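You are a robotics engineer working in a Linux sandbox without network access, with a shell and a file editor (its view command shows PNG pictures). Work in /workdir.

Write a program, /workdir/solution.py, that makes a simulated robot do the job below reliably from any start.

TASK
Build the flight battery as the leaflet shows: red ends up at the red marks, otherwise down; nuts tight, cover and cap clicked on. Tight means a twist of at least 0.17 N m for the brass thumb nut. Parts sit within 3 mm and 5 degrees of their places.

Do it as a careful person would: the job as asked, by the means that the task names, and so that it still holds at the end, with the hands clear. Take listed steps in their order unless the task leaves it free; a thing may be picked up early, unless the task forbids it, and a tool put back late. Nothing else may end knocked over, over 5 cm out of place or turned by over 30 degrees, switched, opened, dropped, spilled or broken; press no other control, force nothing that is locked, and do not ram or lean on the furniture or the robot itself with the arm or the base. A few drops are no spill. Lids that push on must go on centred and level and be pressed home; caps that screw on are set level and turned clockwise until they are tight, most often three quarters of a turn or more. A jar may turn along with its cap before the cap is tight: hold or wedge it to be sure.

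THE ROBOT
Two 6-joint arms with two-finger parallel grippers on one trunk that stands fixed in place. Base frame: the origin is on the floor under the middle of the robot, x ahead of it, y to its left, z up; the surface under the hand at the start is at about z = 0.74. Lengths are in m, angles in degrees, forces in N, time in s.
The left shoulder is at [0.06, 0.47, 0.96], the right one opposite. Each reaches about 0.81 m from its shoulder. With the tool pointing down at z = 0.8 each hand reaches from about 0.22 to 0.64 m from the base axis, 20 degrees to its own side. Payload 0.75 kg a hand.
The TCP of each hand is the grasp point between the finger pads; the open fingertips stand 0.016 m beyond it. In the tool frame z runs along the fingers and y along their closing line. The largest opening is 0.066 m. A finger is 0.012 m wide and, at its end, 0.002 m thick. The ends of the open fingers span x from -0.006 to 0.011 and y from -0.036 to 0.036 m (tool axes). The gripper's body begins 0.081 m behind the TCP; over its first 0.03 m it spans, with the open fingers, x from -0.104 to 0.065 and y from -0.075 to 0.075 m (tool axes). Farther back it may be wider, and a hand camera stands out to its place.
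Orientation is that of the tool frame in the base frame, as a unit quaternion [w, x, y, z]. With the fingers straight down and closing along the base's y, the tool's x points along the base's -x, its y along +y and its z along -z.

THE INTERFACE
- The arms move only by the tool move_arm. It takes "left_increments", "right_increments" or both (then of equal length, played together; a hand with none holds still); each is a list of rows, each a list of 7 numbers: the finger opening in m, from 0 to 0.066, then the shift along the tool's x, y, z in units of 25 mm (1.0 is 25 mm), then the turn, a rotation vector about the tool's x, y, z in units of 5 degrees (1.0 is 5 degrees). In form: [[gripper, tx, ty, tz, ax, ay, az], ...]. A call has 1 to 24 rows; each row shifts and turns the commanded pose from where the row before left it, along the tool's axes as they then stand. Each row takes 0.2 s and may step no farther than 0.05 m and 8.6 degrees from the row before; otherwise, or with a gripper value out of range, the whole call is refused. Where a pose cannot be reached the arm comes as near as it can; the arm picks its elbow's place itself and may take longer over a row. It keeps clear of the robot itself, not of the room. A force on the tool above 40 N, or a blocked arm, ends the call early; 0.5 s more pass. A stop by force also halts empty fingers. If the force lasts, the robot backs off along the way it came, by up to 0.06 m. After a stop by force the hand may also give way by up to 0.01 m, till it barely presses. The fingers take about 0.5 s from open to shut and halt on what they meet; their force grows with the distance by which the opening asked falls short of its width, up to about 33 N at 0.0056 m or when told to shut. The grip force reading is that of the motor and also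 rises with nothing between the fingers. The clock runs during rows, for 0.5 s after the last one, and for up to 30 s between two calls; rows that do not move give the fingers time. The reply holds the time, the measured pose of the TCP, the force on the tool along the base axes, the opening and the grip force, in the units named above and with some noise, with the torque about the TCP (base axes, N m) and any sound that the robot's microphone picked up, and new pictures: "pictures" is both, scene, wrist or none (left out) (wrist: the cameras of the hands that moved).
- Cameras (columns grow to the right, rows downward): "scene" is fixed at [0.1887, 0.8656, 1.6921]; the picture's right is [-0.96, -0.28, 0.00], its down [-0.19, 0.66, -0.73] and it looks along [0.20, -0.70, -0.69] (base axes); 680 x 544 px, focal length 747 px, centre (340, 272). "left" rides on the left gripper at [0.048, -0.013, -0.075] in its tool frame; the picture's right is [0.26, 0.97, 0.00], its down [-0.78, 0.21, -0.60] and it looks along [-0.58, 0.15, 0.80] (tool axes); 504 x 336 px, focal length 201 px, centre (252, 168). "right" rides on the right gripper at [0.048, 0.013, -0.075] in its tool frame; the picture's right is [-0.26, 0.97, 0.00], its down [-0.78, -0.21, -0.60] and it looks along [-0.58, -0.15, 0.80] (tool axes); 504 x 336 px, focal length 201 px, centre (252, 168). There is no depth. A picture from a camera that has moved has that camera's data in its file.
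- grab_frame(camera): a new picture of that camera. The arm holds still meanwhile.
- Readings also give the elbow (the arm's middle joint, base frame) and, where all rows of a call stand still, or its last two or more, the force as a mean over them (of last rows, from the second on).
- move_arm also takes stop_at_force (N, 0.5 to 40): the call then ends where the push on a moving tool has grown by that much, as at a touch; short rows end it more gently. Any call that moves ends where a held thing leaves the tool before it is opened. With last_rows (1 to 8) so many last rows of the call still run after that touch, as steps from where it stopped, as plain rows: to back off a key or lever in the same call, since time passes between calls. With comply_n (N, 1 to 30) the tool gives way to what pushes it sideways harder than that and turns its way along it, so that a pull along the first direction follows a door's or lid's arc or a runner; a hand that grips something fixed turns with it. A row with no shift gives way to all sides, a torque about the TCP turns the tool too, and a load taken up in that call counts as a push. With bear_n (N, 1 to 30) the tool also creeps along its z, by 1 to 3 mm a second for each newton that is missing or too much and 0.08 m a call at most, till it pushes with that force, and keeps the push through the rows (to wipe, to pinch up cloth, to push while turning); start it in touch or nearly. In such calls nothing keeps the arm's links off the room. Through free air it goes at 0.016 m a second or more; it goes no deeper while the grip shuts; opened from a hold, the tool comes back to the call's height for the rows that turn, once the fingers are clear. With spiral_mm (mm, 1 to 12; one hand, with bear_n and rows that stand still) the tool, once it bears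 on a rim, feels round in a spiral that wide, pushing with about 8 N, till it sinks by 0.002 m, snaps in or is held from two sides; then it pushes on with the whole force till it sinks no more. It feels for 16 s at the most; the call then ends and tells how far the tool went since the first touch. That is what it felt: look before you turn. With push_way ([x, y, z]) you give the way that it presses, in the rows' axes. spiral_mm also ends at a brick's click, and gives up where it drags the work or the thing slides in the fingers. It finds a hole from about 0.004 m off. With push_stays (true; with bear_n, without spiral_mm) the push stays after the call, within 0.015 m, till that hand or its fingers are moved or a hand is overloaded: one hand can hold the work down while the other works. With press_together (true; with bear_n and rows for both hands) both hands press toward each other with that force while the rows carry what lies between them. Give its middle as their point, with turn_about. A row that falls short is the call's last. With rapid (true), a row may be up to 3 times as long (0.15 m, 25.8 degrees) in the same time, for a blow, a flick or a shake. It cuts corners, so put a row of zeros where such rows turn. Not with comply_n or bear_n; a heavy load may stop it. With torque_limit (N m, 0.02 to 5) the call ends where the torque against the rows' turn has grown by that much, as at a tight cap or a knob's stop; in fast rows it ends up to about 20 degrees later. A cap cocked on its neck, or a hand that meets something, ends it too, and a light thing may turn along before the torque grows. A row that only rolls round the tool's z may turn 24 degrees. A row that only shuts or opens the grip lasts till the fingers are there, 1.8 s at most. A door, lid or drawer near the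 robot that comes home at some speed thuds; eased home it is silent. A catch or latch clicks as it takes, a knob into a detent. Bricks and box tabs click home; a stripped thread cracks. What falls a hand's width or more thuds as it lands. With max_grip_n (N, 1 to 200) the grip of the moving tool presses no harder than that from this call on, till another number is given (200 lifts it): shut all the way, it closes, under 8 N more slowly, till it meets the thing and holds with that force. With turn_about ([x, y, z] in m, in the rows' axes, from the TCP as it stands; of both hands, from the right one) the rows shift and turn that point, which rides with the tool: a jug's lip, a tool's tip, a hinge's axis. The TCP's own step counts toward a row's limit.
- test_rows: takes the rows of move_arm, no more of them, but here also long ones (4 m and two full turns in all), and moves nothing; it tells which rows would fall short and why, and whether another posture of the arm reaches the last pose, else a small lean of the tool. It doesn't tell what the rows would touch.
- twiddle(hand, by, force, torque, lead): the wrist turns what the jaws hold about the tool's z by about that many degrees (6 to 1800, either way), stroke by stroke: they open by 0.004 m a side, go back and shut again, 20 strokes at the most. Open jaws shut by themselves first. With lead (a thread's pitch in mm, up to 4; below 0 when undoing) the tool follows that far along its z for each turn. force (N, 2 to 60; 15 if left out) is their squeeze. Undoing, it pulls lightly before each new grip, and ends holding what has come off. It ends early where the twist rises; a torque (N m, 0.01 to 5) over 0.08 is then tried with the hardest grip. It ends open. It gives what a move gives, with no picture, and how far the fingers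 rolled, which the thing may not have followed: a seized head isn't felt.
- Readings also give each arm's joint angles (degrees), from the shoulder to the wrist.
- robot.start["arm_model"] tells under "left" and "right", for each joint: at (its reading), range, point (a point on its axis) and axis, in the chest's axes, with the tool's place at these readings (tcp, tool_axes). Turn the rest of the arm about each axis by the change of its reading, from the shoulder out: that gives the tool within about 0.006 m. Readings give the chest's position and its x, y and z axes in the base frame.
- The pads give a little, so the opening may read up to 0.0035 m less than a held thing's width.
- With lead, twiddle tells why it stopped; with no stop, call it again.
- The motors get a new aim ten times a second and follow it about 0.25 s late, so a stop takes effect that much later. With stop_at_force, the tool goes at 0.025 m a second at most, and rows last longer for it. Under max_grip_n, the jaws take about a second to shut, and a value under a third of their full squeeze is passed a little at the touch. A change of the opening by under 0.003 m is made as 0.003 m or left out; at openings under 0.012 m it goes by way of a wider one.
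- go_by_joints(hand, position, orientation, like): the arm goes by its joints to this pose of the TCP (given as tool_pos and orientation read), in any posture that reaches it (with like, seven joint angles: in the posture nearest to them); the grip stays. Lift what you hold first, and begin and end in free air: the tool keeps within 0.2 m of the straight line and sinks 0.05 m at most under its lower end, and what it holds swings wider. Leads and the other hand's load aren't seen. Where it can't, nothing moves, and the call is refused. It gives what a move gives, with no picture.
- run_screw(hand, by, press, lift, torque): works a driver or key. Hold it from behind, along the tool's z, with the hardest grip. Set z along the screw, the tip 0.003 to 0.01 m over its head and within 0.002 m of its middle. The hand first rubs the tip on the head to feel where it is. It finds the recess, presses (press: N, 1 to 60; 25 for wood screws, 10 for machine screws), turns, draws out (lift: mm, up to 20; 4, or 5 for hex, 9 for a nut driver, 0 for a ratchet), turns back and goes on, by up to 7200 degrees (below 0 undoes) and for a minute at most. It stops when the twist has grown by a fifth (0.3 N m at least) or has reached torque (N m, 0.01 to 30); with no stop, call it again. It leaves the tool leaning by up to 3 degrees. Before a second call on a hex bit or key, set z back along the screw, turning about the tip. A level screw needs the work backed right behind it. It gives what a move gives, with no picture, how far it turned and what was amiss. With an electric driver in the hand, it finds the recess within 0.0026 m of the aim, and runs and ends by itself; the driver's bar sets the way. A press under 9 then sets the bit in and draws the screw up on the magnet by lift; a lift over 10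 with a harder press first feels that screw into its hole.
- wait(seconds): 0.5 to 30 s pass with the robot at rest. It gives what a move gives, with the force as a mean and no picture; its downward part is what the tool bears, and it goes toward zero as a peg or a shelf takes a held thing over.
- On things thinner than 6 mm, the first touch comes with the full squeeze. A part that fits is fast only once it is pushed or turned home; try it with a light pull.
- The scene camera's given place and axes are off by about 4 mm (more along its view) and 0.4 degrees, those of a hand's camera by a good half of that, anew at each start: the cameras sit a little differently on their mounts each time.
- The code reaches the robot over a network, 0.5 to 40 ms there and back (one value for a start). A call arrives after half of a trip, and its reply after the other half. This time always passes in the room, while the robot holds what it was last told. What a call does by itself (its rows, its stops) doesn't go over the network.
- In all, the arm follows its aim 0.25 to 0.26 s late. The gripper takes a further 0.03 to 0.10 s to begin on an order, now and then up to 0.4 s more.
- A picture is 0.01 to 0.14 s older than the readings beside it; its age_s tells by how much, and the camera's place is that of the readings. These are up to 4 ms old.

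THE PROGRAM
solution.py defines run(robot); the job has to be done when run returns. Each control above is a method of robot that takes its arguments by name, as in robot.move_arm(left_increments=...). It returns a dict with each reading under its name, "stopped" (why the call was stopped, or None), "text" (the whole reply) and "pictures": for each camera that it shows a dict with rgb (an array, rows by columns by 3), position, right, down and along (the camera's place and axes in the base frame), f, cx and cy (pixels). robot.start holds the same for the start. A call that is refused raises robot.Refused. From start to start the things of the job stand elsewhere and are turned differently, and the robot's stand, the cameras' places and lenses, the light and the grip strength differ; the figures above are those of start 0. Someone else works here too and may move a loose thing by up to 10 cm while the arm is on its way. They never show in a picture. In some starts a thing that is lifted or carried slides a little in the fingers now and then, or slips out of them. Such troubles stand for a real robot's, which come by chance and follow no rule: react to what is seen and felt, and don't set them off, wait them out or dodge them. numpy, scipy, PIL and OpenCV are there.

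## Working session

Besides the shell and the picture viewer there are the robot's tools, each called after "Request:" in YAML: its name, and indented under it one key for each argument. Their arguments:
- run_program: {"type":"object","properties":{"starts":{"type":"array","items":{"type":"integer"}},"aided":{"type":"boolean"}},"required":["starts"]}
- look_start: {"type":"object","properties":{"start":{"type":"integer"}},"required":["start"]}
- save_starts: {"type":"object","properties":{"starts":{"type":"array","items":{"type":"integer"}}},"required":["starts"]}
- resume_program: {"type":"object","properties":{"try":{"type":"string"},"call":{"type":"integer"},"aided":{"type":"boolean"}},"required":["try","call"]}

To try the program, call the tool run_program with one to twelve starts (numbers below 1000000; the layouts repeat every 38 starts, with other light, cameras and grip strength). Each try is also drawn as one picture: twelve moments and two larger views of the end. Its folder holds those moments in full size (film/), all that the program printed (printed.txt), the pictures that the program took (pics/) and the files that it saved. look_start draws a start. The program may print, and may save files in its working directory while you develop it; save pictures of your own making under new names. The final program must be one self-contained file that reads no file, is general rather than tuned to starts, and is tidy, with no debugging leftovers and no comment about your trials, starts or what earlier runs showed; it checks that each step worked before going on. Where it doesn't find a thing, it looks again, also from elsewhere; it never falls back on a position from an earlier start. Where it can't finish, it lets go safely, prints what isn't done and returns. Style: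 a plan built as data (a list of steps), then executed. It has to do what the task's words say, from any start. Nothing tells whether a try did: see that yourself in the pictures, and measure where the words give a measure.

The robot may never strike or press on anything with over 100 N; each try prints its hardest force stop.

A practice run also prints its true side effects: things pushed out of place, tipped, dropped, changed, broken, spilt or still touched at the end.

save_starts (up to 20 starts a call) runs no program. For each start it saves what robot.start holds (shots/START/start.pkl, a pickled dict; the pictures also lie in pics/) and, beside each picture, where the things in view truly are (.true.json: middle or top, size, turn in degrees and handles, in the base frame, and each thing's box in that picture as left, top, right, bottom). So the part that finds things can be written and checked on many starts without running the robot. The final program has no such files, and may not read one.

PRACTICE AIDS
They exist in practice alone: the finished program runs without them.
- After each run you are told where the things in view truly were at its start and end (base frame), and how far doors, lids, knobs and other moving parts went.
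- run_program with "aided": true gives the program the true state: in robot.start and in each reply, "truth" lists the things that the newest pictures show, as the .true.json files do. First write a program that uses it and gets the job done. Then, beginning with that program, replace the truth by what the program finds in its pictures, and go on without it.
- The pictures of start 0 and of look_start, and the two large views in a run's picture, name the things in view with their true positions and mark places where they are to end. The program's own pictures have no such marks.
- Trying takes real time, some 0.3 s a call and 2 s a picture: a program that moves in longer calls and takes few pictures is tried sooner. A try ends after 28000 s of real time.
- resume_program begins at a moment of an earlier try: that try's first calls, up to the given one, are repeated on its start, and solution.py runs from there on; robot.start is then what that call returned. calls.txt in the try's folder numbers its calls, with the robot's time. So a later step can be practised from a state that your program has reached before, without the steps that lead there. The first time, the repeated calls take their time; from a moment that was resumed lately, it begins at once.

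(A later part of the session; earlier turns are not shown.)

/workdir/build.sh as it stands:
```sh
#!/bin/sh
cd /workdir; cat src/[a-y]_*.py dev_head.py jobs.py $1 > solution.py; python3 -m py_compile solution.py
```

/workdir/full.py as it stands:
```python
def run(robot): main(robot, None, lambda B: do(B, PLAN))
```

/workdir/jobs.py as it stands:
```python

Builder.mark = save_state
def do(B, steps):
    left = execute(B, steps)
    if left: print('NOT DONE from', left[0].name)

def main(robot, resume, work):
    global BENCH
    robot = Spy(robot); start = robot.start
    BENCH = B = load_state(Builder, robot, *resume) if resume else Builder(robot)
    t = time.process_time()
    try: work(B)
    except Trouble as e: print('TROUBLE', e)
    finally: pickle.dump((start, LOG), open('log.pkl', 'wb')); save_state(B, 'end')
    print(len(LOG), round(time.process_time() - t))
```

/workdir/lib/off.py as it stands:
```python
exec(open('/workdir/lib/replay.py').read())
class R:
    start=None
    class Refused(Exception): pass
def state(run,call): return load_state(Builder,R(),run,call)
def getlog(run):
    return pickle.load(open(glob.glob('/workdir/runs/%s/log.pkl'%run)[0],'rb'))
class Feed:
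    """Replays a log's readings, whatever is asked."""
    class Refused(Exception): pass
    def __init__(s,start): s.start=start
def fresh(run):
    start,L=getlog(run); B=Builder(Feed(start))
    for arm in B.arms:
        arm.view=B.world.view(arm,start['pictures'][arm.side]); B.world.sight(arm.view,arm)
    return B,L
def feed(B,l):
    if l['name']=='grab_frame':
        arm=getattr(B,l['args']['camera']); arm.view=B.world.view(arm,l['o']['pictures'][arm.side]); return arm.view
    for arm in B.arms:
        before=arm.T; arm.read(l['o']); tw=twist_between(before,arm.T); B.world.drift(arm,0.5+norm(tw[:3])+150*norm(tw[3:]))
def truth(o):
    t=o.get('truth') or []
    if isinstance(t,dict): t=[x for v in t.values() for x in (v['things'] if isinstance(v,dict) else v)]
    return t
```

```bash
cd /workdir && cat src/g_look.py src/h_hand.py
```

```text
# ------------------------------------------------------------------- looking

NEEDED = {"base": 1, "rack": 1, "cover": 1, "board": 1, "frame": 1, "link": 4, "nut": 2, "cap": 1}
LOOSE = ("cover", "board", "frame", "link", "nut", "cap")
TALL = ("base", "rack", "cell", "cover", "leaflet")


def bearing(arm, point):
    return deg(np.arctan2(point[1] - arm.shoulder[1], point[0] - arm.shoulder[0]))


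def aimed(arm, point, distance, axes, ahead=20.0):
    """Tool pose with these axes whose camera has the point at this distance, clear of the fingers."""
    eye = arm.lens[:3, 3]
    return pose(point - axes @ (eye + unit(np.array([ahead, 0, 30]) - eye) * distance), axes)


class Watcher(Mover):
    """Takes pictures and finds the parts."""

    def picture(self, arm):
        shot = self.robot.grab_frame(camera=arm.side)["pictures"][arm.side]
        arm.view = self.world.view(arm, shot)
        return arm.view

    def behold(self, arm, point, distance, roll=0.0, floor=0.0):
        """Brings a hand's camera to where it looks down on a point, and takes a picture."""
        self.open(arm)
        options = []
        for lean, swing, more in itertools.product((0, 10, 20, 30, 40), (0, -20, 20), (0, 40, 80)):
            T = aimed(arm, point, distance + more, leaning(bearing(arm, point) + swing, lean, roll))
            if ease(arm, T) > 0.2 and T[2, 3] > floor:
                options.append((lean / 10 + abs(swing) / 15 + more / 25 - 2 * ease(arm, T), T))
        for _, T in sorted(options, key=lambda option: option[0]):
            if self.room(arm, T, enough=25) >= 25:
                self.travel(arm, T)
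                return self.picture(arm)
        raise Trouble("no place to look from")

    def scan(self, view):
        """Learns from the known things in a picture and adds the missing ones that it shows."""
        world = self.world
        for thing in list(world.things):
            others = world.bodies(thing)
            bare = view.bare(thing, others) if norm(thing.T[:3, 3] - view.eye) < 430 else 0
            if bare > 0.5 and world.sight(view, thing, 0.7) is False:
                if bare > 0.85 and thing.kind in LOOSE and not thing.placed and view.likeness(thing, others) < 0.4:
                    self.note("forget", thing.kind, thing.T[:3, 3])
                    world.forget(thing)
        for kind, count in NEEDED.items():
            if len(world.of(kind)) < count and (kind == "base" or world.things):
                y = world.base.T[1, 3] if world.things else 0.0
                shape = rack_shape(SLOTS) if kind == "rack" else None
                for probe in world.spot(view, kind, ((270, 800), (y - 410, y + 410)), shape):
                    if len(world.of(kind)) < count and norm(probe.T[:3, 3] - view.eye) < 430:
                        world.adopt(view, probe)

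    def missing(self):
        return [kind for kind, count in NEEDED.items() if len(self.world.of(kind)) < count]

    def begin(self):
        """Finds the fingers in each hand's picture, and the base with each hand."""
        for arm in self.arms:
            arm.view = self.world.view(arm, self.robot.start["pictures"][arm.side])
            self.world.sight(arm.view, arm)
            arm.blind = cv2.dilate(arm.view.silhouette([arm]), np.ones((31, 31), np.uint8))
        for arm in self.arms[::-1]:
            self.park(self.other(arm))
            for x, y in ((570, -20), (520, 50), (600, -90)):
                self.scan(self.behold(arm, np.array([x, y, TABLE]), 250, 0, 895))
                if self.world.things:
                    break
        if not self.world.things:
            raise Trouble("the base is not found")

    def read_marks(self):
        """Finds the holes of the base that have a red mark."""
        world, base, red = self.world, self.world.base, {}
        for distance, roll in ((190, 0), (210, 30), (210, -30), (240, 60), (240, -60)):
            view = self.behold(self.right, apply(base.T, BLOCK_TOP * Z), distance, roll, 870)
            for x, y in HOLES if world.sight(view, base, 0.5) else ():
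                points = apply(base.T, [(np.sign(x) * 26.5, y + along, BLOCK_TOP + 0.3) for along in range(-5, 6)])
                way, pixels = points - view.eye, view.project(points)
                shown = view.inside(pixels) & (cast(world.bodies(), view.eye, unit(way))[0] > norm(way, axis=1) - 2)
                shown[shown] = self.right.blind[tuple(pixels[shown].astype(int).T[::-1])] == 0
                if shown.sum() > 4:
                    colour = np.median(view.sample(pixels[shown]), axis=0)
                    red[x, y] = colour[0] > 1.4 * colour[1]
                    self.note("mark", x, y, colour)
            if len(red) == len(HOLES) and sum(red.values()) == len(HOLES) / 2:
                self.marked = [hole for hole in HOLES if red[hole]]
                base.shape = base_shape(self.marked)
                return
        raise Trouble("the red marks cannot be made out")

    def stands(self, arm):
        """Poses from which a hand can look the table over."""
        places = itertools.product(range(300, 760, 45), range(-480, 481, 60), (860, 900))
        poses = [pose(p, leaning(bearing(arm, p), lean, roll)) for p in places
                 for lean, roll in itertools.product((0, 18, 36), (-60, -30, 0, 30, 60)) if arm.sign * p[1] > -70]
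        return [T for T in poses if ease(arm, T) > 0.3]

    def shown(self, arm, T, points, screens=()):
        """Which points a hand at T has in its picture, near enough to make a small part out."""
        view = copy.copy(arm.view)
        view.T = T @ arm.lens
        way, pixels = points - view.eye, view.project(points)
        shown = view.inside(pixels, 25) & (-way[:, 2] > 0.0026 * (way ** 2).sum(1))
        shown[shown] = arm.blind[tuple(pixels[shown].astype(int).T[::-1])] == 0
        shown[shown] = cast(screens, view.eye, unit(way[shown]))[0] > norm(way[shown], axis=1)
        return shown

    def search(self, kinds, near=None):
        """Looks, the most promising view first, till these kinds of parts are found. Tells whether they are."""
        middle = self.world.base.T[1, 3]
        points = np.array([(x, middle + y, TABLE + 6) for x in range(320, 770, 18) for y in range(-400, 401, 18)])
        chance = np.ones(len(points)) if near is None else 0.02 + np.exp(-0.5 * (norm(points - near, axis=1) / 70) ** 2)
        stands = [(arm, T, self.shown(arm, T, points)) for arm in self.arms for T in self.stands(arm)]
        for _ in range(26):
            if not set(kinds) & set(self.missing()):
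                return True
            screens = [b for b in self.world.bodies() if b.kind.startswith(TALL)]
            for body in screens:
                chance[np.min([s.distance(apply(inverse(body.T), points)) for s in body.shape.solids], axis=0) < 15] = 0
            stands.sort(key=lambda stand: -chance @ stand[2])
            stands[:150] = [(arm, T, self.shown(arm, T, points, screens)) for arm, T, _ in stands[:150]]
            for arm, T, shown in sorted(stands[:150], key=lambda stand: -chance @ stand[2]):
                floor = 850 if {"rack", "cover"}.isdisjoint(self.missing()) else 890
                if T[2, 3] > floor and self.room(arm, T, without=[self.other(arm)], enough=25) >= 25:
                    break
            chance[shown] *= 0.2
            with contextlib.suppress(Trouble):
                self.open(arm)
                self.make_way(arm)
                self.travel(arm, T)
                self.scan(self.picture(arm))
                self.note("look", arm.side, T[:3, 3], shown.sum(), self.missing())
        return not set(kinds) & set(self.missing())

    def open(self, arm):
        if arm.asked < 66 and not arm.held:
            self.set_grip(arm, 66)

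    def make_way(self, arm):
        if self.other(arm).sign * self.other(arm).T[1, 3] < 150:
            self.park(self.other(arm))

    def end_up(self, view, cell):
        """The kind of a standing cell by the colour of its upper end, or None if the picture leaves that open."""
        seen, _, points = view.surface(cell, self.world.bodies(cell))
        band = seen[(points[:, 2] > 60) & (norm(points[:, :2], axis=1) > 6)]
        red, teal = np.sum(band[:, 0] > 1.5 * band[:, 1]), np.sum(band[:, 1] > 1.2 * band[:, 0])
        self.note("ends", len(band), red, teal)
        if len(band) > 15 and red > 0.45 * len(band):
            return "cell, red up"
        return "cell, red down" if len(band) > 15 and red < 0.12 * len(band) and teal > 0.25 * len(band) else None

    def sort_cells(self):
        """Tells the cells in the rack apart by the colour of their upper ends."""
        world, rack = self.world, self.world.of("rack")[0]
        for attempt, roll in enumerate((0, 30, -30, 60, -60)):
            view = self.behold(self.left, rack.T[:3, 3] + 40 * Z, 190 + 10 * attempt, roll, 860)
            if not world.of("cell"):
                if not world.sight(view, rack):
                    continue
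                rack.shape = SHAPES["rack"]
                for x, y in SLOTS:
                    world.add("cell", rack.T @ flat(x, y, 6), spread((1.5, 1.5, 0.5), (0.5, 0.5, 1)))
            for cell in [t for t in world.things if t.kind == "cell"]:
                cell.become(self.end_up(view, cell) or "cell")
                if not world.sight(view, cell, 0.5):
                    cell.become("cell")
                self.note(cell.kind, view.share)
            if len(world.of("cell, red")) == len(world.of("cell")):
                return
        raise Trouble("the cells' ends could not be told apart")

    def post(self, observer, body, support, hands):
        """Puts the idle hand's camera where it sees a body over its support, out of the working hand's way.

        The first of the hands is the working one as it holds that body; the others are further poses of it.
        """
        self.open(observer)
        worker = self.other(observer)
        point = apply(body.T, body.shape.middle * (1, 1, 0))
        others = self.world.bodies(*self.arms, worker.held)
        across = unit(point - apply(hands[0].T, worker.lens[:3, 3]))
        stands = [(-ahead / 100, aimed(observer, point, distance, leaning(bearing(observer, point) + swing, lean), ahead))
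                  for swing, lean, ahead, distance in itertools.product(
                      range(-60, 61, 20), range(15, 66, 10), (27, -15, -45), (160, 190, 220, 260, 310))]
        options = []
        for cost, T in stands + [(-1.5, observer.T)]:
            ray = point - apply(T, observer.lens[:3, 3])
            if ease(observer, T) > 0.25 and -0.78 < unit(ray)[2] < -0.2:
                options.append((cost + norm(ray) / 60 + 3 * (unit(ray) @ across) ** 2 - ease(observer, T), T))
        view = copy.copy(observer.view)
        for least, (_, T) in itertools.product((0.6, 0.3), sorted(options, key=lambda option: option[0])):
            hand = Body("hand", observer.shape, T)
            view.T = T @ observer.lens
            if (lowest(hand) > TABLE + 35 and clearance(hand, hands + others, 22) >= 22
                    and view.bare(body, others + [hand, hands[0]]) > least and view.bare(support, [hand, hands[0], body]) > least - 0.15):
                self.note("post", T[:3, 3], view.eye, view.bare(body, others + [hand, hands[0]]), view.bare(support, [hand, hands[0], body]))
                with contextlib.suppress(Trouble):
                    return None if T is observer.T else self.travel(observer, T, aside=False)
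        self.park(observer)


# ------------------------------------------------------ taking and placing

# Where a part is gripped: the places along its length (best first), the height of the fingertips, its width there,
# the opening on the way in, and the bearings that the tool may have in the part's axes.
Grip = collections.namedtuple("Grip", "places tip width opening bearings")
ANY = range(-180, 180, 12)
GRIPS = {
    "cell": Grip([0], 55, 21, 36, ANY),
    "frame": Grip([63], 6, 16, 30, ANY),
    "link": Grip([0], 6, 24.8, 37, (61.6, -118.4)),
    "board": Grip([0], 13.5, 18, 32, ANY),
    "nut": Grip([0], 5, 25, 40, ANY),
    "cover": Grip([-20, -30, -45, -60], 58, 58, 66, (90,)),
    "cap": Grip([0], 4, 24.5, 40, ANY),
}
FAIR = 0.06
ROUND = ("cell", "nut", "cap")
LEANS = (*range(10, 51, 5), 53, 55, 57, 59)


def holding(y, tip, azimuth, lean, skew=0.0):
    """Pose of the tool in the axes of a part, with the fingertips at this place and height."""
    R = leaning(azimuth, lean) @ about(0, rad(skew))
    return pose(np.array([0, y, tip + 6 * np.sin(rad(lean)) + 4 * np.cos(rad(lean))]) - R @ PAD, R)


class Handler(Watcher):
    """Takes parts up and brings them over their places."""

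    def merit(self, arm, T, opening, rise, *ignored):
        """How good a pose of the tool is for gripping or letting go: below 0 it will not do."""
        comfort = min(ease(arm, T), ease(arm, shifted(T, rise * Z)))
        if comfort < 0:
            return comfort - 1
        room = self.room(arm, T, opening, (*ignored, self.other(arm)), 6.0)
        return min(comfort, (room - 0.5) / 5) + 0.2 * comfort - 0.1 * abs(arm.joints_for(T)[3])

    def plan(self, arm, thing, start, target):
        """The merit of the grip that suits both ends best, the tool in the part's axes, and the part at its target."""
        grip, options = GRIPS[family(thing)], []
        bare, hand = [Body(thing.kind, thing.shape, np.eye(4))], hand_shape(grip.opening)
        for y, lean in itertools.product(grip.places, LEANS):
            holds = [holding(y, grip.tip, azimuth, lean) for azimuth in grip.bearings]
            puts = [self.merit(arm, target @ G, grip.width + 7, 20, thing) for G in holds]
            if max(puts) < 0:
                continue
            takes = [self.merit(arm, start @ G, grip.opening, 35, thing) for G in holds]
            k = np.argmax(takes if family(thing) in ROUND else np.minimum(takes, puts))
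            j = np.argmax(puts) if family(thing) in ROUND else k
            if clearance(Body("hand", hand, holds[k]), bare) > 1:
                merit, cost = min(takes[k], puts[j]), lean / 100 + abs(y - grip.places[0]) / 35
                options.append((merit + 0.3 * (takes[k] + puts[j]) - cost + 9 * (merit > FAIR), merit,
                                holds[k], target @ holds[j] @ inverse(holds[k])))
        return max(options, key=lambda option: option[0], default=(0, -1, None, None))[1:]

    def confirm(self, arm, thing):
        """Makes sure by a new picture that a part still lies where it was seen."""
        if self.world.sight(self.picture(arm), thing, 0.55) is False:
            self.note("gone", thing.kind, arm.view.share, arm.view.surprise)
            self.world.forget(thing)
            raise Trouble(f"the {thing.kind} is not where it was")
        if family(thing) == "cell" and self.end_up(arm.view, thing) not in (thing.kind, None):
            thing.become(self.end_up(arm.view, thing))
            raise Trouble("the cell stands the other way up")

    def straddle(self, arm, thing, hold):
        """Lowers the open fingers round a part where the pictures show it."""
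        def goal(rise):
            return shifted(thing.T @ hold, rise * Z)

        top = apply(thing.T, thing.shape.points)[:, 2].max() - lowest(Body("hand", arm.shape, goal(0))) + 2
        if self.crowded(arm, [goal(0), goal(top + 30)]):
            self.park(self.other(arm))
        self.travel(arm, goal(top + 20))
        self.world.loosen(thing, spread((2, 2, 0.1), (0.05, 0.05, 3)))
        self.confirm(arm, thing)
        self.note("seen", arm.view.share, thing.T[:3, 3])
        for _ in range(3):
            self.glide(arm, goal(top + 6))
            self.confirm(arm, thing)
            self.settle(arm, goal(top - 4), PAD, spread((1.4, 1.4, 1), 3), above=True)
            self.dip(arm, (arm.T - goal(max(top - 9, 1)))[2, 3])
            self.note("dipped", (arm.T - goal(top))[:3, 3])
            if (arm.T - goal(max(top - 4, 4)))[2, 3] < 0:
                self.glide(arm, goal(0), 4)
                self.settle(arm, goal(0), PAD, spread((1.4, 1.4, 2), 3))
                if (arm.T - goal(0))[2, 3] < 4:
                    return
        self.glide(arm, goal(top + 20))
        raise Trouble(f"the fingers do not get round the {thing.kind}")

    def take(self, arm, thing, hold, lift=25.0):
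        """Grips a part and lifts it."""
        grip = GRIPS[family(thing)]
        self.set_grip(arm, grip.opening)
        self.straddle(arm, thing, hold)
        self.note("at grip", self.world.sight(self.picture(arm), thing), arm.view.share, twist_between(thing.T @ hold, arm.T))
        self.set_grip(arm, 0)
        self.note("shut", arm.opening, twist_between(thing.T @ hold, arm.T))
        if not -4.5 < arm.opening - grip.width < 3:
            self.set_grip(arm, grip.opening)
            self.glide(arm, shifted(arm.T, 30 * Z), 6)
            self.world.forget(thing)
            raise Trouble(f"the fingers missed the {thing.kind}")
        self.attach(arm, thing, apply(hold, PAD))
        self.glide(arm, shifted(arm.T, lift * Z), 6)

    def attach(self, arm, thing, spot):
        """The shut fingers centre a spot of a part between them, and square the part up."""
        T = inverse(arm.T) @ thing.T
        point = apply(T, spot)
        if thing.kind != "cover":
            twist = np.cross(T[:3, 2], unit(T[:3, 2] * (1, 0, 1)))
        else:
            twist = np.cross(T[:3, 0], Y) * np.sign(T[1, 0])
        T = pose(point * (1, 0, 1), turn(twist)) @ pose(-point) @ T
        self.world.put(thing, T, spread((0.8, 0.5, 0.8), 1.5 + deg(np.abs(twist)) / 2), arm, point)
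        arm.held = thing

    def watch(self, arm, marks, slide=0.0):
        """Finds the held part, which may have slid in the fingers, and the things that it is to fit."""
        world, thing = self.world, arm.held
        views = [self.picture(eye) for eye in (arm, self.other(arm))]
        for view, mark in itertools.product(views, marks):
            self.note("watch", view.arm.side, mark.kind, world.sight(view, mark), view.share, end="; ")
        for size in (slide, 2.5, 5):
            world.loosen(thing, spread((0.3 + size, 0.3, 0.3 + size), (0.6, 0.6 + 2 * size, 0.6)), PAD)
            before = thing.rest
            seen = [world.sight(view, thing, 0.55) for view in views]
            self.note(thing.kind, size, seen, *[v.share for v in views], twist_between(before, thing.rest)[:3], deg(twist_between(before, thing.rest)[3:]))
            if any(seen):
                return
        raise Trouble(f"the {thing.kind} is not seen in the hand")

    def hover(self, arm, entry, point, marks, allowed):
        """Lines the held part up just over the pose at which it enters its place, entry()."""
        thing = arm.held
        self.watch(arm, marks, 1.0)
        goal = entry() @ inverse(thing.rest)
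        height = (arm.T - goal)[2, 3]
        if height > 14:
            self.follow(arm, [arm.joints_for(goal) + np.eye(6)[1] * h / arm.jacobian(goal[:3, 3])[2, 1]
                              for h in np.linspace(height, 11, 4)[1:]])
            self.watch(arm, marks)
        self.settle(arm, entry() @ inverse(thing.rest), apply(thing.rest, point), allowed, above=True)

    def stir(self, arm, point, middle, radius, swing=0.0):
        """Takes a point of the tool round a level spiral with the wrist joints alone, and then to its middle.

        Meanwhile the tool swings to and fro about the upright by up to swing degrees.
        """
        here = apply(arm.T, point)
        J = arm.jacobian(here)[[0, 1, 5], 3:]
        angles = np.linspace(0, 4 * np.pi, 15)[1:]
        size = radius * np.minimum(1, 0.3 + angles / angles[-1])
        path = np.c_[size * np.cos(angles), size * np.sin(angles), rad(swing) * np.sin(angles / 2)]
        changes = np.linalg.solve(J, (np.vstack([path, 0 * Z]) + (middle - here) * (1, 1, 0)).T).T
        return self.command(arm, [arm.aim + np.r_[0, 0, 0, change] for change in changes])

    def feel(self, arm, entry, point, depth, swing=0.0):
        """Lowers the held part lightly, and stirs it till its point has sunk that deep. Tells whether it has."""
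        thing = arm.held

        def height():
            return (apply(thing.T, point) - apply(entry(), point))[2]

        self.dip(arm, height() + depth + 2.5)
        for radius in (1.5, 2.5, 3.5):
            self.note("feel", apply(inverse(entry()) @ thing.T, point) - point, deg(twist_between(entry(), thing.T)[3:]))
            if height() < -depth:
                return True
            self.stir(arm, apply(thing.rest, point), apply(entry(), point), radius / (1 + swing), swing * radius)
        self.note("feel end", apply(inverse(entry()) @ thing.T, point) - point, deg(twist_between(entry(), thing.T)[3:]))
        return height() < -depth

    def insert(self, arm, entry, fit, marks):
        """Gets the held part into its place; where it stays on a rim, it is lifted and lined up anew."""
        thing, lead = arm.held, fit.points[0]

        def height(point):
            return (apply(thing.T, point) - apply(entry(), point))[2]

        for _ in range(8):
            self.hover(arm, entry, lead, marks, fit.allowed)
            if all(self.feel(arm, entry, lead, *stage) for stage in fit.stages):
                if len(fit.points) > 1:
                    self.watch(arm, marks, 1.0)
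                self.note("depths", *[height(point) for point in fit.points])
                if max(map(height, fit.points)) < 0.5 * height(lead):
                    return
            self.dip(arm, height(lead) - 12)
        raise Trouble(f"the {thing.kind} does not go into its place")

    def lower(self, arm, target):
        """Takes the held part down to a pose in short steps, as far as it goes freely."""
        thing, stirred = arm.held, False
        goal = target @ inverse(thing.rest)
        for _ in range(16):
            left = (arm.T - goal)[2, 3]
            if left < 1.2:
                break
            self.glide(arm, shifted(goal, max(left - 8, -1) * Z), 3)
            self.note("lower", apply(inverse(target), arm.held.T[:3, 3]), deg(twist_between(target, arm.held.T)[3:]))
            if left - (arm.T - goal)[2, 3] < 1:
                if stirred or left < 6:
                    break
                stirred = self.stir(arm, thing.rest[:3, 3], target[:3, 3], 2.0, 1.0)

    def let_go(self, arm, T, doubt):
        """Opens the fingers, and draws them up and away from the part, which is then taken to lie at T."""
        thing, arm.held = arm.held, None
        grip = GRIPS[family(thing)]
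        self.set_grip(arm, grip.width + 9)
        self.world.put(thing, T, doubt)
        self.glide(arm, shifted(arm.T, 32 * Z), 6)

    def free_spots(self, arm, thing, hold):
        """Poses on the table, the nearest first, at which a hand can leave a part well clear of the others."""
        others, yaw = self.world.bodies(thing, *self.arms), yaw_of(thing.T)
        turns = range(-180, 180, 30) if family(thing) in ROUND else (0, -15, 15, -35, 35)
        for x, y in sorted(itertools.product(range(370, 620, 30), range(-360, 331, 30)), key=lambda p: norm(p - thing.T[:2, 3])):
            for T in (flat(x, y, TABLE, yaw + more) for more in turns):
                if (ease(arm, T @ hold) > 0.4 and clearance(Body(thing.kind, thing.shape, T), others, 30) >= 30
                        and self.merit(arm, T @ hold, GRIPS[family(thing)].opening, 35, thing) > 0.4):
                    yield T
                    if family(thing) in ROUND:
                        break

    def set_down(self, arm, spot, height=20.0):
        """Leaves the held part on the table."""
        self.travel(arm, shifted(spot, height * Z) @ inverse(arm.held.rest))
        self.lower(arm, spot)
        self.let_go(arm, spot, spread((4, 4, 0.2), (0.1, 0.1, 6)))

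    def any_grip(self, thing, *ignored):
        """The merit, the hand and the hold of the best grip that either hand has on a part where it lies."""
        grip = GRIPS[family(thing)]
        skews = range(-15, 16, 3) if thing.kind == "cover" else [0]
        options = [(self.merit(arm, thing.T @ G, grip.opening, 35, thing, *ignored), arm, G, abs(skew) / 10 + lean / 100)
                   for arm, lean, azimuth, skew in itertools.product(self.arms, LEANS, grip.bearings, skews)
                   for G in [holding(grip.places[-1], grip.tip, azimuth, lean, skew)]]
        return max(options, key=lambda option: min(option[0], 0.5) - option[3] + 9 * (option[0] > 0.2))[:3]

    def shift(self, thing, suits):
        """Moves a part to the nearest free spot on the table that suits."""
        merit, arm, hold = self.any_grip(thing)
        self.note("fetch", thing.kind, arm.side, merit)
        spot = next(filter(suits, itertools.islice(self.free_spots(arm, thing, hold), 120)), None)
        if spot is None or merit < FAIR:
            raise Trouble(f"no grip suits the {thing.kind}")
        self.note("to", spot[:3, 3], yaw_of(spot))
        self.take(arm, thing, hold, 8)
        self.watch(arm, [], 1.0)
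        self.set_down(arm, spot, 8)

    def uncover(self, thing):
        """Moves aside the loose part that keeps the hands from this one."""
        loose = [t for t in self.world.things if t.kind in LOOSE and not t.placed and t is not thing]
        for other in sorted(loose, key=lambda t: clearance(t, [thing], 200))[:3]:
            merit, _, hold = self.any_grip(thing, other)
            if merit > FAIR and self.any_grip(other)[0] > FAIR:
                hands = [Body("hand", hand_shape(66), shifted(thing.T @ hold, z * Z)) for z in (0, 50)]
                return self.shift(other, lambda spot: clearance(Body(other.kind, other.shape, spot), hands, 25) >= 25)
```

```bash
cd /workdir && cat src/i_jobs.py; cat check.py slides.py
```

```text
# ------------------------------------------------------------------ the job

# How a part is fitted: by which hand, on what, and the heights in that thing's axes at which it enters its
# guides, is let go, and sits. Its points have to enter; the first leads, tipped down by tilt degrees, lined up as
# closely as allowed, and is felt in by stages (depth, swing).
Fit = collections.namedtuple("Fit", "side on entry release seat points tilt allowed stages")
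ENDS = [63 * Y, -63 * Y]
FITS = {
    "cell": Fit("left", "base", BLOCK_TOP, 25, 3.6, [0 * Y], 0, spread(0.9, (2, 2, 10)), [(2.5, 0)]),
    "frame": Fit("left", "base", STUD_TOP, 90, 73.2, ENDS, 1.6, spread(0.8, (0.6, 1.5, 0.6)), [(2, 0), (9, 1)]),
    "link": Fit("right", "frame", 7.5, 4.5, 2.9, [0 * Y], 0, spread(1.0, (2, 2, 1.5)), [(3, 0)]),
    "board": Fit("right", "base", STUD_TOP, 92, 90.2, ENDS, 1.6, spread(0.8, (0.6, 1.5, 0.6)), [(2, 0), (8, 1)]),
    "nut": Fit("right", "base", STUD_TOP, 99, 97.9, [0 * Y], 0, spread(0.8, (1, 1, 10)), [(2, 0)]),
    "cover": Fit("right", "base", 106, 37, BLOCK_TOP, [0 * Y] + ENDS, 0, spread(1.2, 1), [(6, 0.5)]),
    "cap": Fit("right", "board", 33, 27, 24.3, [0 * Y], 0, spread(0.8, (1.5, 1.5, 10)), [(2, 0)]),
}


class Builder(Handler):
    """The steps of the leaflet."""

    def prepare(self, *_):
        if not self.world.things:
            self.begin()
        self.search(NEEDED)
        self.read_marks()
        if "rack" in self.missing():
            raise Trouble("the cells are not found")
        self.sort_cells()

    def choose(self, arm, kind, target):
        """The loose part of a kind that is best taken to a pose, with the grip and its final pose."""
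        def suits(spot):
            merit, hold, _ = self.plan(arm, thing, spot, target)
            return merit > FAIR and self.merit(arm, spot @ hold, GRIPS[family(thing)].opening, 35, thing) > 0.8

        if kind in self.missing():
            self.search([kind], self.world.last_seen.get(kind))
        loose = sorted((t for t in self.world.of(kind) if not t.placed), key=lambda t: norm(t.T[:3, 3] - arm.shoulder))
        if not loose:
            raise Trouble(f"no {kind} is found")
        options = [(*self.plan(arm, t, t.T, target), t) for t in loose[:1 if kind.startswith("cell") else 4]]
        merit, hold, final, thing = max(options, key=lambda option: option[0])
        self.note("choose", kind, merit)
        if merit < FAIR and self.any_grip(thing)[0] < FAIR:
            self.uncover(thing)
            merit, hold, final = self.plan(arm, thing, thing.T, target)
        if merit < FAIR:
            self.shift(thing, suits)
            merit, hold, final = self.plan(arm, thing, thing.T, target)
        self.note("hold", apply(hold, PAD), tilt_of(hold @ pose(rotation=DOWN)))
        return thing, hold, final

    def observe(self, arm, support, poses):
        """Posts the other hand where it sees the held part enter its place and stays clear of the work."""
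        thing = arm.held
        hand = hand_shape(GRIPS[family(thing)].opening)
        busy = [Body("hand", hand, shifted(T @ inverse(thing.rest), z * Z)) for T in poses for z in (15, -25, 60, 105)]
        busy += [Body(thing.kind, thing.shape, shifted(T, z * Z)) for T in poses for z in (0, 40)]
        self.post(self.other(arm), Body(thing.kind, thing.shape, shifted(poses[0], 12 * Z)), support, busy + [arm])

    def bring(self, kind, x, y):
        """Takes a part and leads it into its guides. Gives the hand and the part's pose by height."""
        world, fit = self.world, FITS[kind.split(",")[0]]
        arm, support = getattr(self, fit.side), world.of(fit.on)[0]
        thing, hold, final = self.choose(arm, kind, support.T @ flat(x, y, fit.release))
        yaw = yaw_of(inverse(support.T) @ final)
        tipped = pose(fit.points[0], about(0, -rad(fit.tilt))) @ pose(-fit.points[0])

        def place(height):
            return support.T @ flat(x, y, height, yaw)

        self.take(arm, thing, hold)
        self.mark("lifted")
        self.travel(arm, shifted(place(fit.entry) @ tipped @ inverse(thing.rest), 24 * Z))
        spots = [(x, y)] + (HOLES[:2] + HOLES[-2:]) * (family(thing) == "cell")
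        self.observe(arm, support, [support.T @ flat(*spot, fit.entry, yaw) for spot in spots])
        self.insert(arm, lambda: place(fit.entry) @ tipped, fit, [support] + world.of("cover") * (kind == "cap"))
        self.mark("entered")
        return arm, place

    def offset(self, thing, place):
        """Looks at a part that was left in its place. Gives how far its points lie off it, or None."""
        world, points = self.world, np.array(FITS[family(thing)].points)
        world.loosen(world.base, spread((0.3, 0.3, 0.02), (0.02, 0.02, 0.15)))
        views = [self.picture(eye) for eye in self.arms]
        for view in views:
            world.sight(view, world.base)
        for doubt in (spread((0.5, 0.5, 1.5), 1), spread((2, 2, 6), 4)):
            world.put(thing, place(), doubt)
            seen = [world.sight(view, thing) for view in views]
            self.note("seated", thing.kind, seen, *[v.share for v in views], apply(thing.T, points) - apply(place(), points), deg(twist_between(place(), thing.T)[3:]))
            if any(seen):
                return apply(thing.T, points) - apply(place(), points)
        return None

    def fit(self, kind, x, y):
        arm, place = self.bring(kind, x, y)
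        thing, fit = arm.held, FITS[family(arm.held)]
        self.lower(arm, place(fit.release))
        self.mark("lowered")
        thing.clicked = kind == "cap" and self.press(arm, 20)
        self.let_go(arm, place(fit.seat), spread(0.5, 1))
        thing.placed = True
        self.offset(thing, lambda: place(fit.seat))

    def fit_cell(self, kind, x, y):
        self.fit(kind + (", red up" if (x, y) in self.marked else ", red down"), x, y)

    def push(self, kind, opening, newtons):
        """Presses on the top of a part with the fingertips."""
        arm, thing = self.right, self.world.of(kind)[0]
        if thing.clicked:
            return
        top = flat(*thing.T[:3, 3] + thing.shape.points[:, 2].max() * Z)
        poses = [top @ holding(0, 0, bearing(arm, top[:3, 3]), lean) for lean in LEANS]
        T = next(T for T in poses if min(ease(arm, T), ease(arm, shifted(T, 25 * Z))) > 0.4)
        self.set_grip(arm, opening)
        self.travel(arm, shifted(T, 25 * Z))
        self.glide(arm, shifted(T, 5 * Z), 4)
        self.settle(arm, shifted(T, 2 * Z), PAD, spread(2, 3), above=True)
        self.dip(arm, (arm.T - T)[2, 3] + 1)
        self.note("touch", (arm.T - T)[:3, 3])
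        thing.clicked = self.press(arm, newtons)
        self.note("after", (arm.T - T)[:3, 3])
        self.glide(arm, shifted(T, 30 * Z), 6)
        fit = FITS[kind]
        self.offset(thing, lambda: self.world.of(fit.on)[0].T @ flat(0, 0, fit.seat))
        if not thing.clicked:
            raise Trouble(f"the {kind} does not click")

    def recover(self):
        """Frees the hands after a step has gone wrong: what they hold is left on the table."""
        for arm in self.arms:
            if arm.held:
                self.glide(arm, self.raised(arm, arm.T, 880), stop_at_force=35)
                for spot in itertools.islice(self.free_spots(arm, arm.held, inverse(arm.held.rest)), 1):
                    self.set_down(arm, spot)

    def withdraw(self, *_):
        for arm in self.arms:
            self.park(arm)

    def mark(self, tag):
        pass

    def stroke(self, arm, nut):
        """The lean, and the bearings from first to last, that give a hand its longest clockwise turn of a nut."""
        T, options, azimuths = flat(*nut.T[:3, 3]), [], range(120, -121, -4)
        for lean in range(20, 46, 5):
            fits = [self.merit(arm, T @ holding(0, GRIPS["nut"].tip, azimuth, lean), 34, 25, nut) > 0.2 for azimuth in azimuths]
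            for good, run in itertools.groupby(zip(fits, azimuths), key=lambda pair: pair[0]):
                bearings = [azimuth for _, azimuth in run]
                if good and len(bearings) > 5:
                    options.append((len(bearings) - lean / 2, lean, bearings))
        if not options:
            raise Trouble("the nut is out of reach")
        return max(options)[1:]

    def gauge(self, arm, nut):
        """The gap between a nut and the board, by a new picture."""
        world, view = self.world, self.picture(arm)
        world.loosen(world.base, spread((0.2, 0.2, 0.02), (0.02, 0.02, 0.1)))
        world.loosen(nut, spread((0.3, 0.3, 1), 0.3))
        for thing in (world.base, world.of("board")[0]):
            world.sight(view, thing)
        seen = world.sight(view, nut, 0.5)
        self.note("gauge", seen, view.share, apply(inverse(world.base.T), nut.T[:3, 3]), apply(inverse(world.base.T), world.of("board")[0].T[:3, 3]))
        return (nut.T - world.base.T)[2, 3] - BOARD_TOP

    def screw(self, gap, x, y):
        """Turns a nut down, stroke by stroke, till it has this gap to the board or, with None, till it is tight."""
        arm = self.left if y > 0 else self.right
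        nut = min(self.world.of("nut"), key=lambda t: norm(t.T[:3, 3] - apply(self.world.base.T, (x, y, BOARD_TOP))))
        self.make_way(arm)
        lean, bearings = self.stroke(arm, nut)
        self.note("stroke", lean, bearings[0], bearings[-1])

        def tool(azimuth, rise):
            return flat(*nut.T[:3, 3] + rise * Z) @ holding(0, GRIPS["nut"].tip, azimuth, lean)

        def swing(start, end, rise, **options):
            steps = np.linspace(start, end, int(abs(end - start) / 7) + 2)[1:]
            return self.follow(arm, [arm.joints_for(tool(azimuth, rise)) for azimuth in steps], **options)

        def turn_once(limit):
            """Makes one stroke. Tells whether the twist rose to the limit."""
            self.settle(arm, tool(bearings[0], 0.5), PAD, spread((2.5, 2.5, 3.2), 3))
            self.set_grip(arm, 0)
            if arm.opening < GRIPS["nut"].width - 5:
                raise Trouble("the fingers missed the nut")
            reply = swing(bearings[0], bearings[-1], 0, torque_limit=limit)
            azimuth = deg(np.arctan2(arm.T[1, 2], arm.T[0, 2]))
            self.note("turned", azimuth, arm.opening, reply["stopped"], reply[arm.side + "_wrist_torque"], deg(arm.q - arm.aim), [x for x in reply['text'].split('\n') if not x.startswith(('left', 'right', 'chest', 'time', 'stopped'))])
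            self.set_grip(arm, 35)
            swing(azimuth, bearings[0], 1)
            return "torque" in (reply["stopped"] or "") or reply[arm.side + "_wrist_torque"][2] > limit + 0.1

        self.set_grip(arm, 35)
        for _ in range(10):
            self.travel(arm, tool(bearings[0], 25))
            self.gauge(arm, nut)
            self.glide(arm, tool(bearings[0], 0), 4)
            left = self.gauge(arm, nut) - (gap or 0)
            strokes = 5 if gap is None else min(5, round(left / (PITCH * np.ptp(bearings) / 360)))
            tight = any(turn_once(TIGHT) for _ in range(strokes))
            if tight and not turn_once(HOME):
                turn_once(HOME)
            self.glide(arm, shifted(arm.T, 25 * Z), 6)
            if tight or strokes < 5:
                return
        raise Trouble("the nut does not get tight")


PITCH, TIGHT, HOME = 1.0, 0.25, 0.35
Step = collections.namedtuple("Step", "name skill kind x y")
PLAN = [
    Step("finding the parts", Builder.prepare, None, 0, 0),
    *[Step(f"cell {k + 1}", Builder.fit_cell, "cell", *hole) for k, hole in enumerate(HOLES)],
    Step("link frame", Builder.fit, "frame", 0, 0),
    *[Step(f"copper link {k + 1}", Builder.fit, "link", 0, y) for k, y in enumerate(COLUMNS[::-1])],
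    Step("balance board", Builder.fit, "board", 0, 0),
    Step("left thumb nut", Builder.fit, "nut", 0, STUDS[1]),
    Step("right thumb nut", Builder.fit, "nut", 0, STUDS[0]),
    Step("running the right nut down", Builder.screw, 1.2, 0, STUDS[0]),
    Step("tightening the left nut", Builder.screw, None, 0, STUDS[1]),
    Step("tightening the right nut", Builder.screw, None, 0, STUDS[0]),
    Step("cover", Builder.fit, "cover", 0, 0),
    Step("clicking the cover on", Builder.push, "cover", 34, 28),
    Step("cap", Builder.fit, "cap", 0, 0),
    Step("clicking the cap on", Builder.push, "cap", 6, 26),
    Step("clearing the hands", Builder.withdraw, None, 0, 0),
]


def execute(builder, plan):
    """Does the steps in their order, each with a few attempts. Gives those that are left undone."""
    for k, step in enumerate(plan):
        for _ in range(4):
            try:
                step.skill(builder, *step[2:])
                builder.mark(step.name)
                break
            except (Trouble, builder.robot.Refused) as trouble:
                print(f"{step.name}: {trouble}")
                builder.note("TROUBLE", step.name, trouble)
                with contextlib.suppress(Trouble, builder.robot.Refused):
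                    builder.recover()
        else:
            return plan[k:]
    return []
"""True pose of every listed part at the end (aided runs), against its place."""
exec(open('/workdir/lib/off.py').read())
NOM={'round cell':786.4,'link frame':829.2,'copper link':830.2,'balance board':854.2,'brass thumb nut':847,'battery cover':821.8,'connector cap':870}
for f in sorted(glob.glob('runs/%s_*'%sys.argv[1]),key=lambda f:int(f.split('start')[1])):
    if not os.path.exists(f+'/log.pkl'): continue
    start,L=getlog(f.split('/')[1]); ts=[t for t in truth(L[-1]['o']) if t['name'] in NOM]
    cells=[1000*np.array(t['centre']) for t in ts if t['name']=='round cell' and t['centre'][0]>.55 and abs(t['centre'][1]+.03)<.06]
    if len(cells)<8: print(f.split('/')[1],len(cells),'cells'); continue
    base=np.mean(cells,0); bad=[]
    for t in ts:
        p=1000*np.array(t['centre']); d=p-base
        places={'round cell':HOLES,'copper link':[(0,y) for y in COLUMNS],'brass thumb nut':[(0,y) for y in STUDS]}.get(t['name'],[(0,0)])
        k=min(places,key=lambda q:norm(d[:2]-q)); v=np.r_[d[:2]-k,p[2]-NOM[t['name']],t.get('tilt',0)%180]
        up=t['name']=='round cell' and (t.get('tilt',0)>90)
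        if t['name']=='round cell':
            v[3]=t['tilt'] if k in MARKED else 180-t['tilt']
        else: v[3]=max(t['tilt'],abs(wrapped(t['yaw']+90,180)) if 'nut' not in t['name'] and 'cap' not in t['name'] else 0)
        if norm(v[:2])>2.3 or abs(v[2])>1.2 or v[3]>3: bad.append('%s%s %s'%(t['name'].split()[-1],k,np.round(v,0)))
    print(f.split('/')[1],len(ts),'parts',*bad)
import re,glob,sys
import numpy as np
for f in sorted(glob.glob('runs/%s_*/notes.txt'%sys.argv[1])):
    for l in open(f):
        m=re.search(r'(\d+) (cell, red \w+|\w+) ([\d.]+) \[(\w+), (\w+)\] \S+ \S+ \[(.*?)\] \[(.*?)\]',l)
        if m:
            a,b=np.array(m[6].split(),float),np.array(m[7].split(),float)
            if np.linalg.norm(a)>2.6 or np.linalg.norm(b)>4: print(f.split('/')[1],m[0])
```

```bash
cd /workdir && ./build.sh full.py && python3 -m pyflakes solution.py 2>&1 | head; ls runs | tail -3
```

```text
python3.13: No module named pyflakes
039_start7
039_start8
039_start9
```

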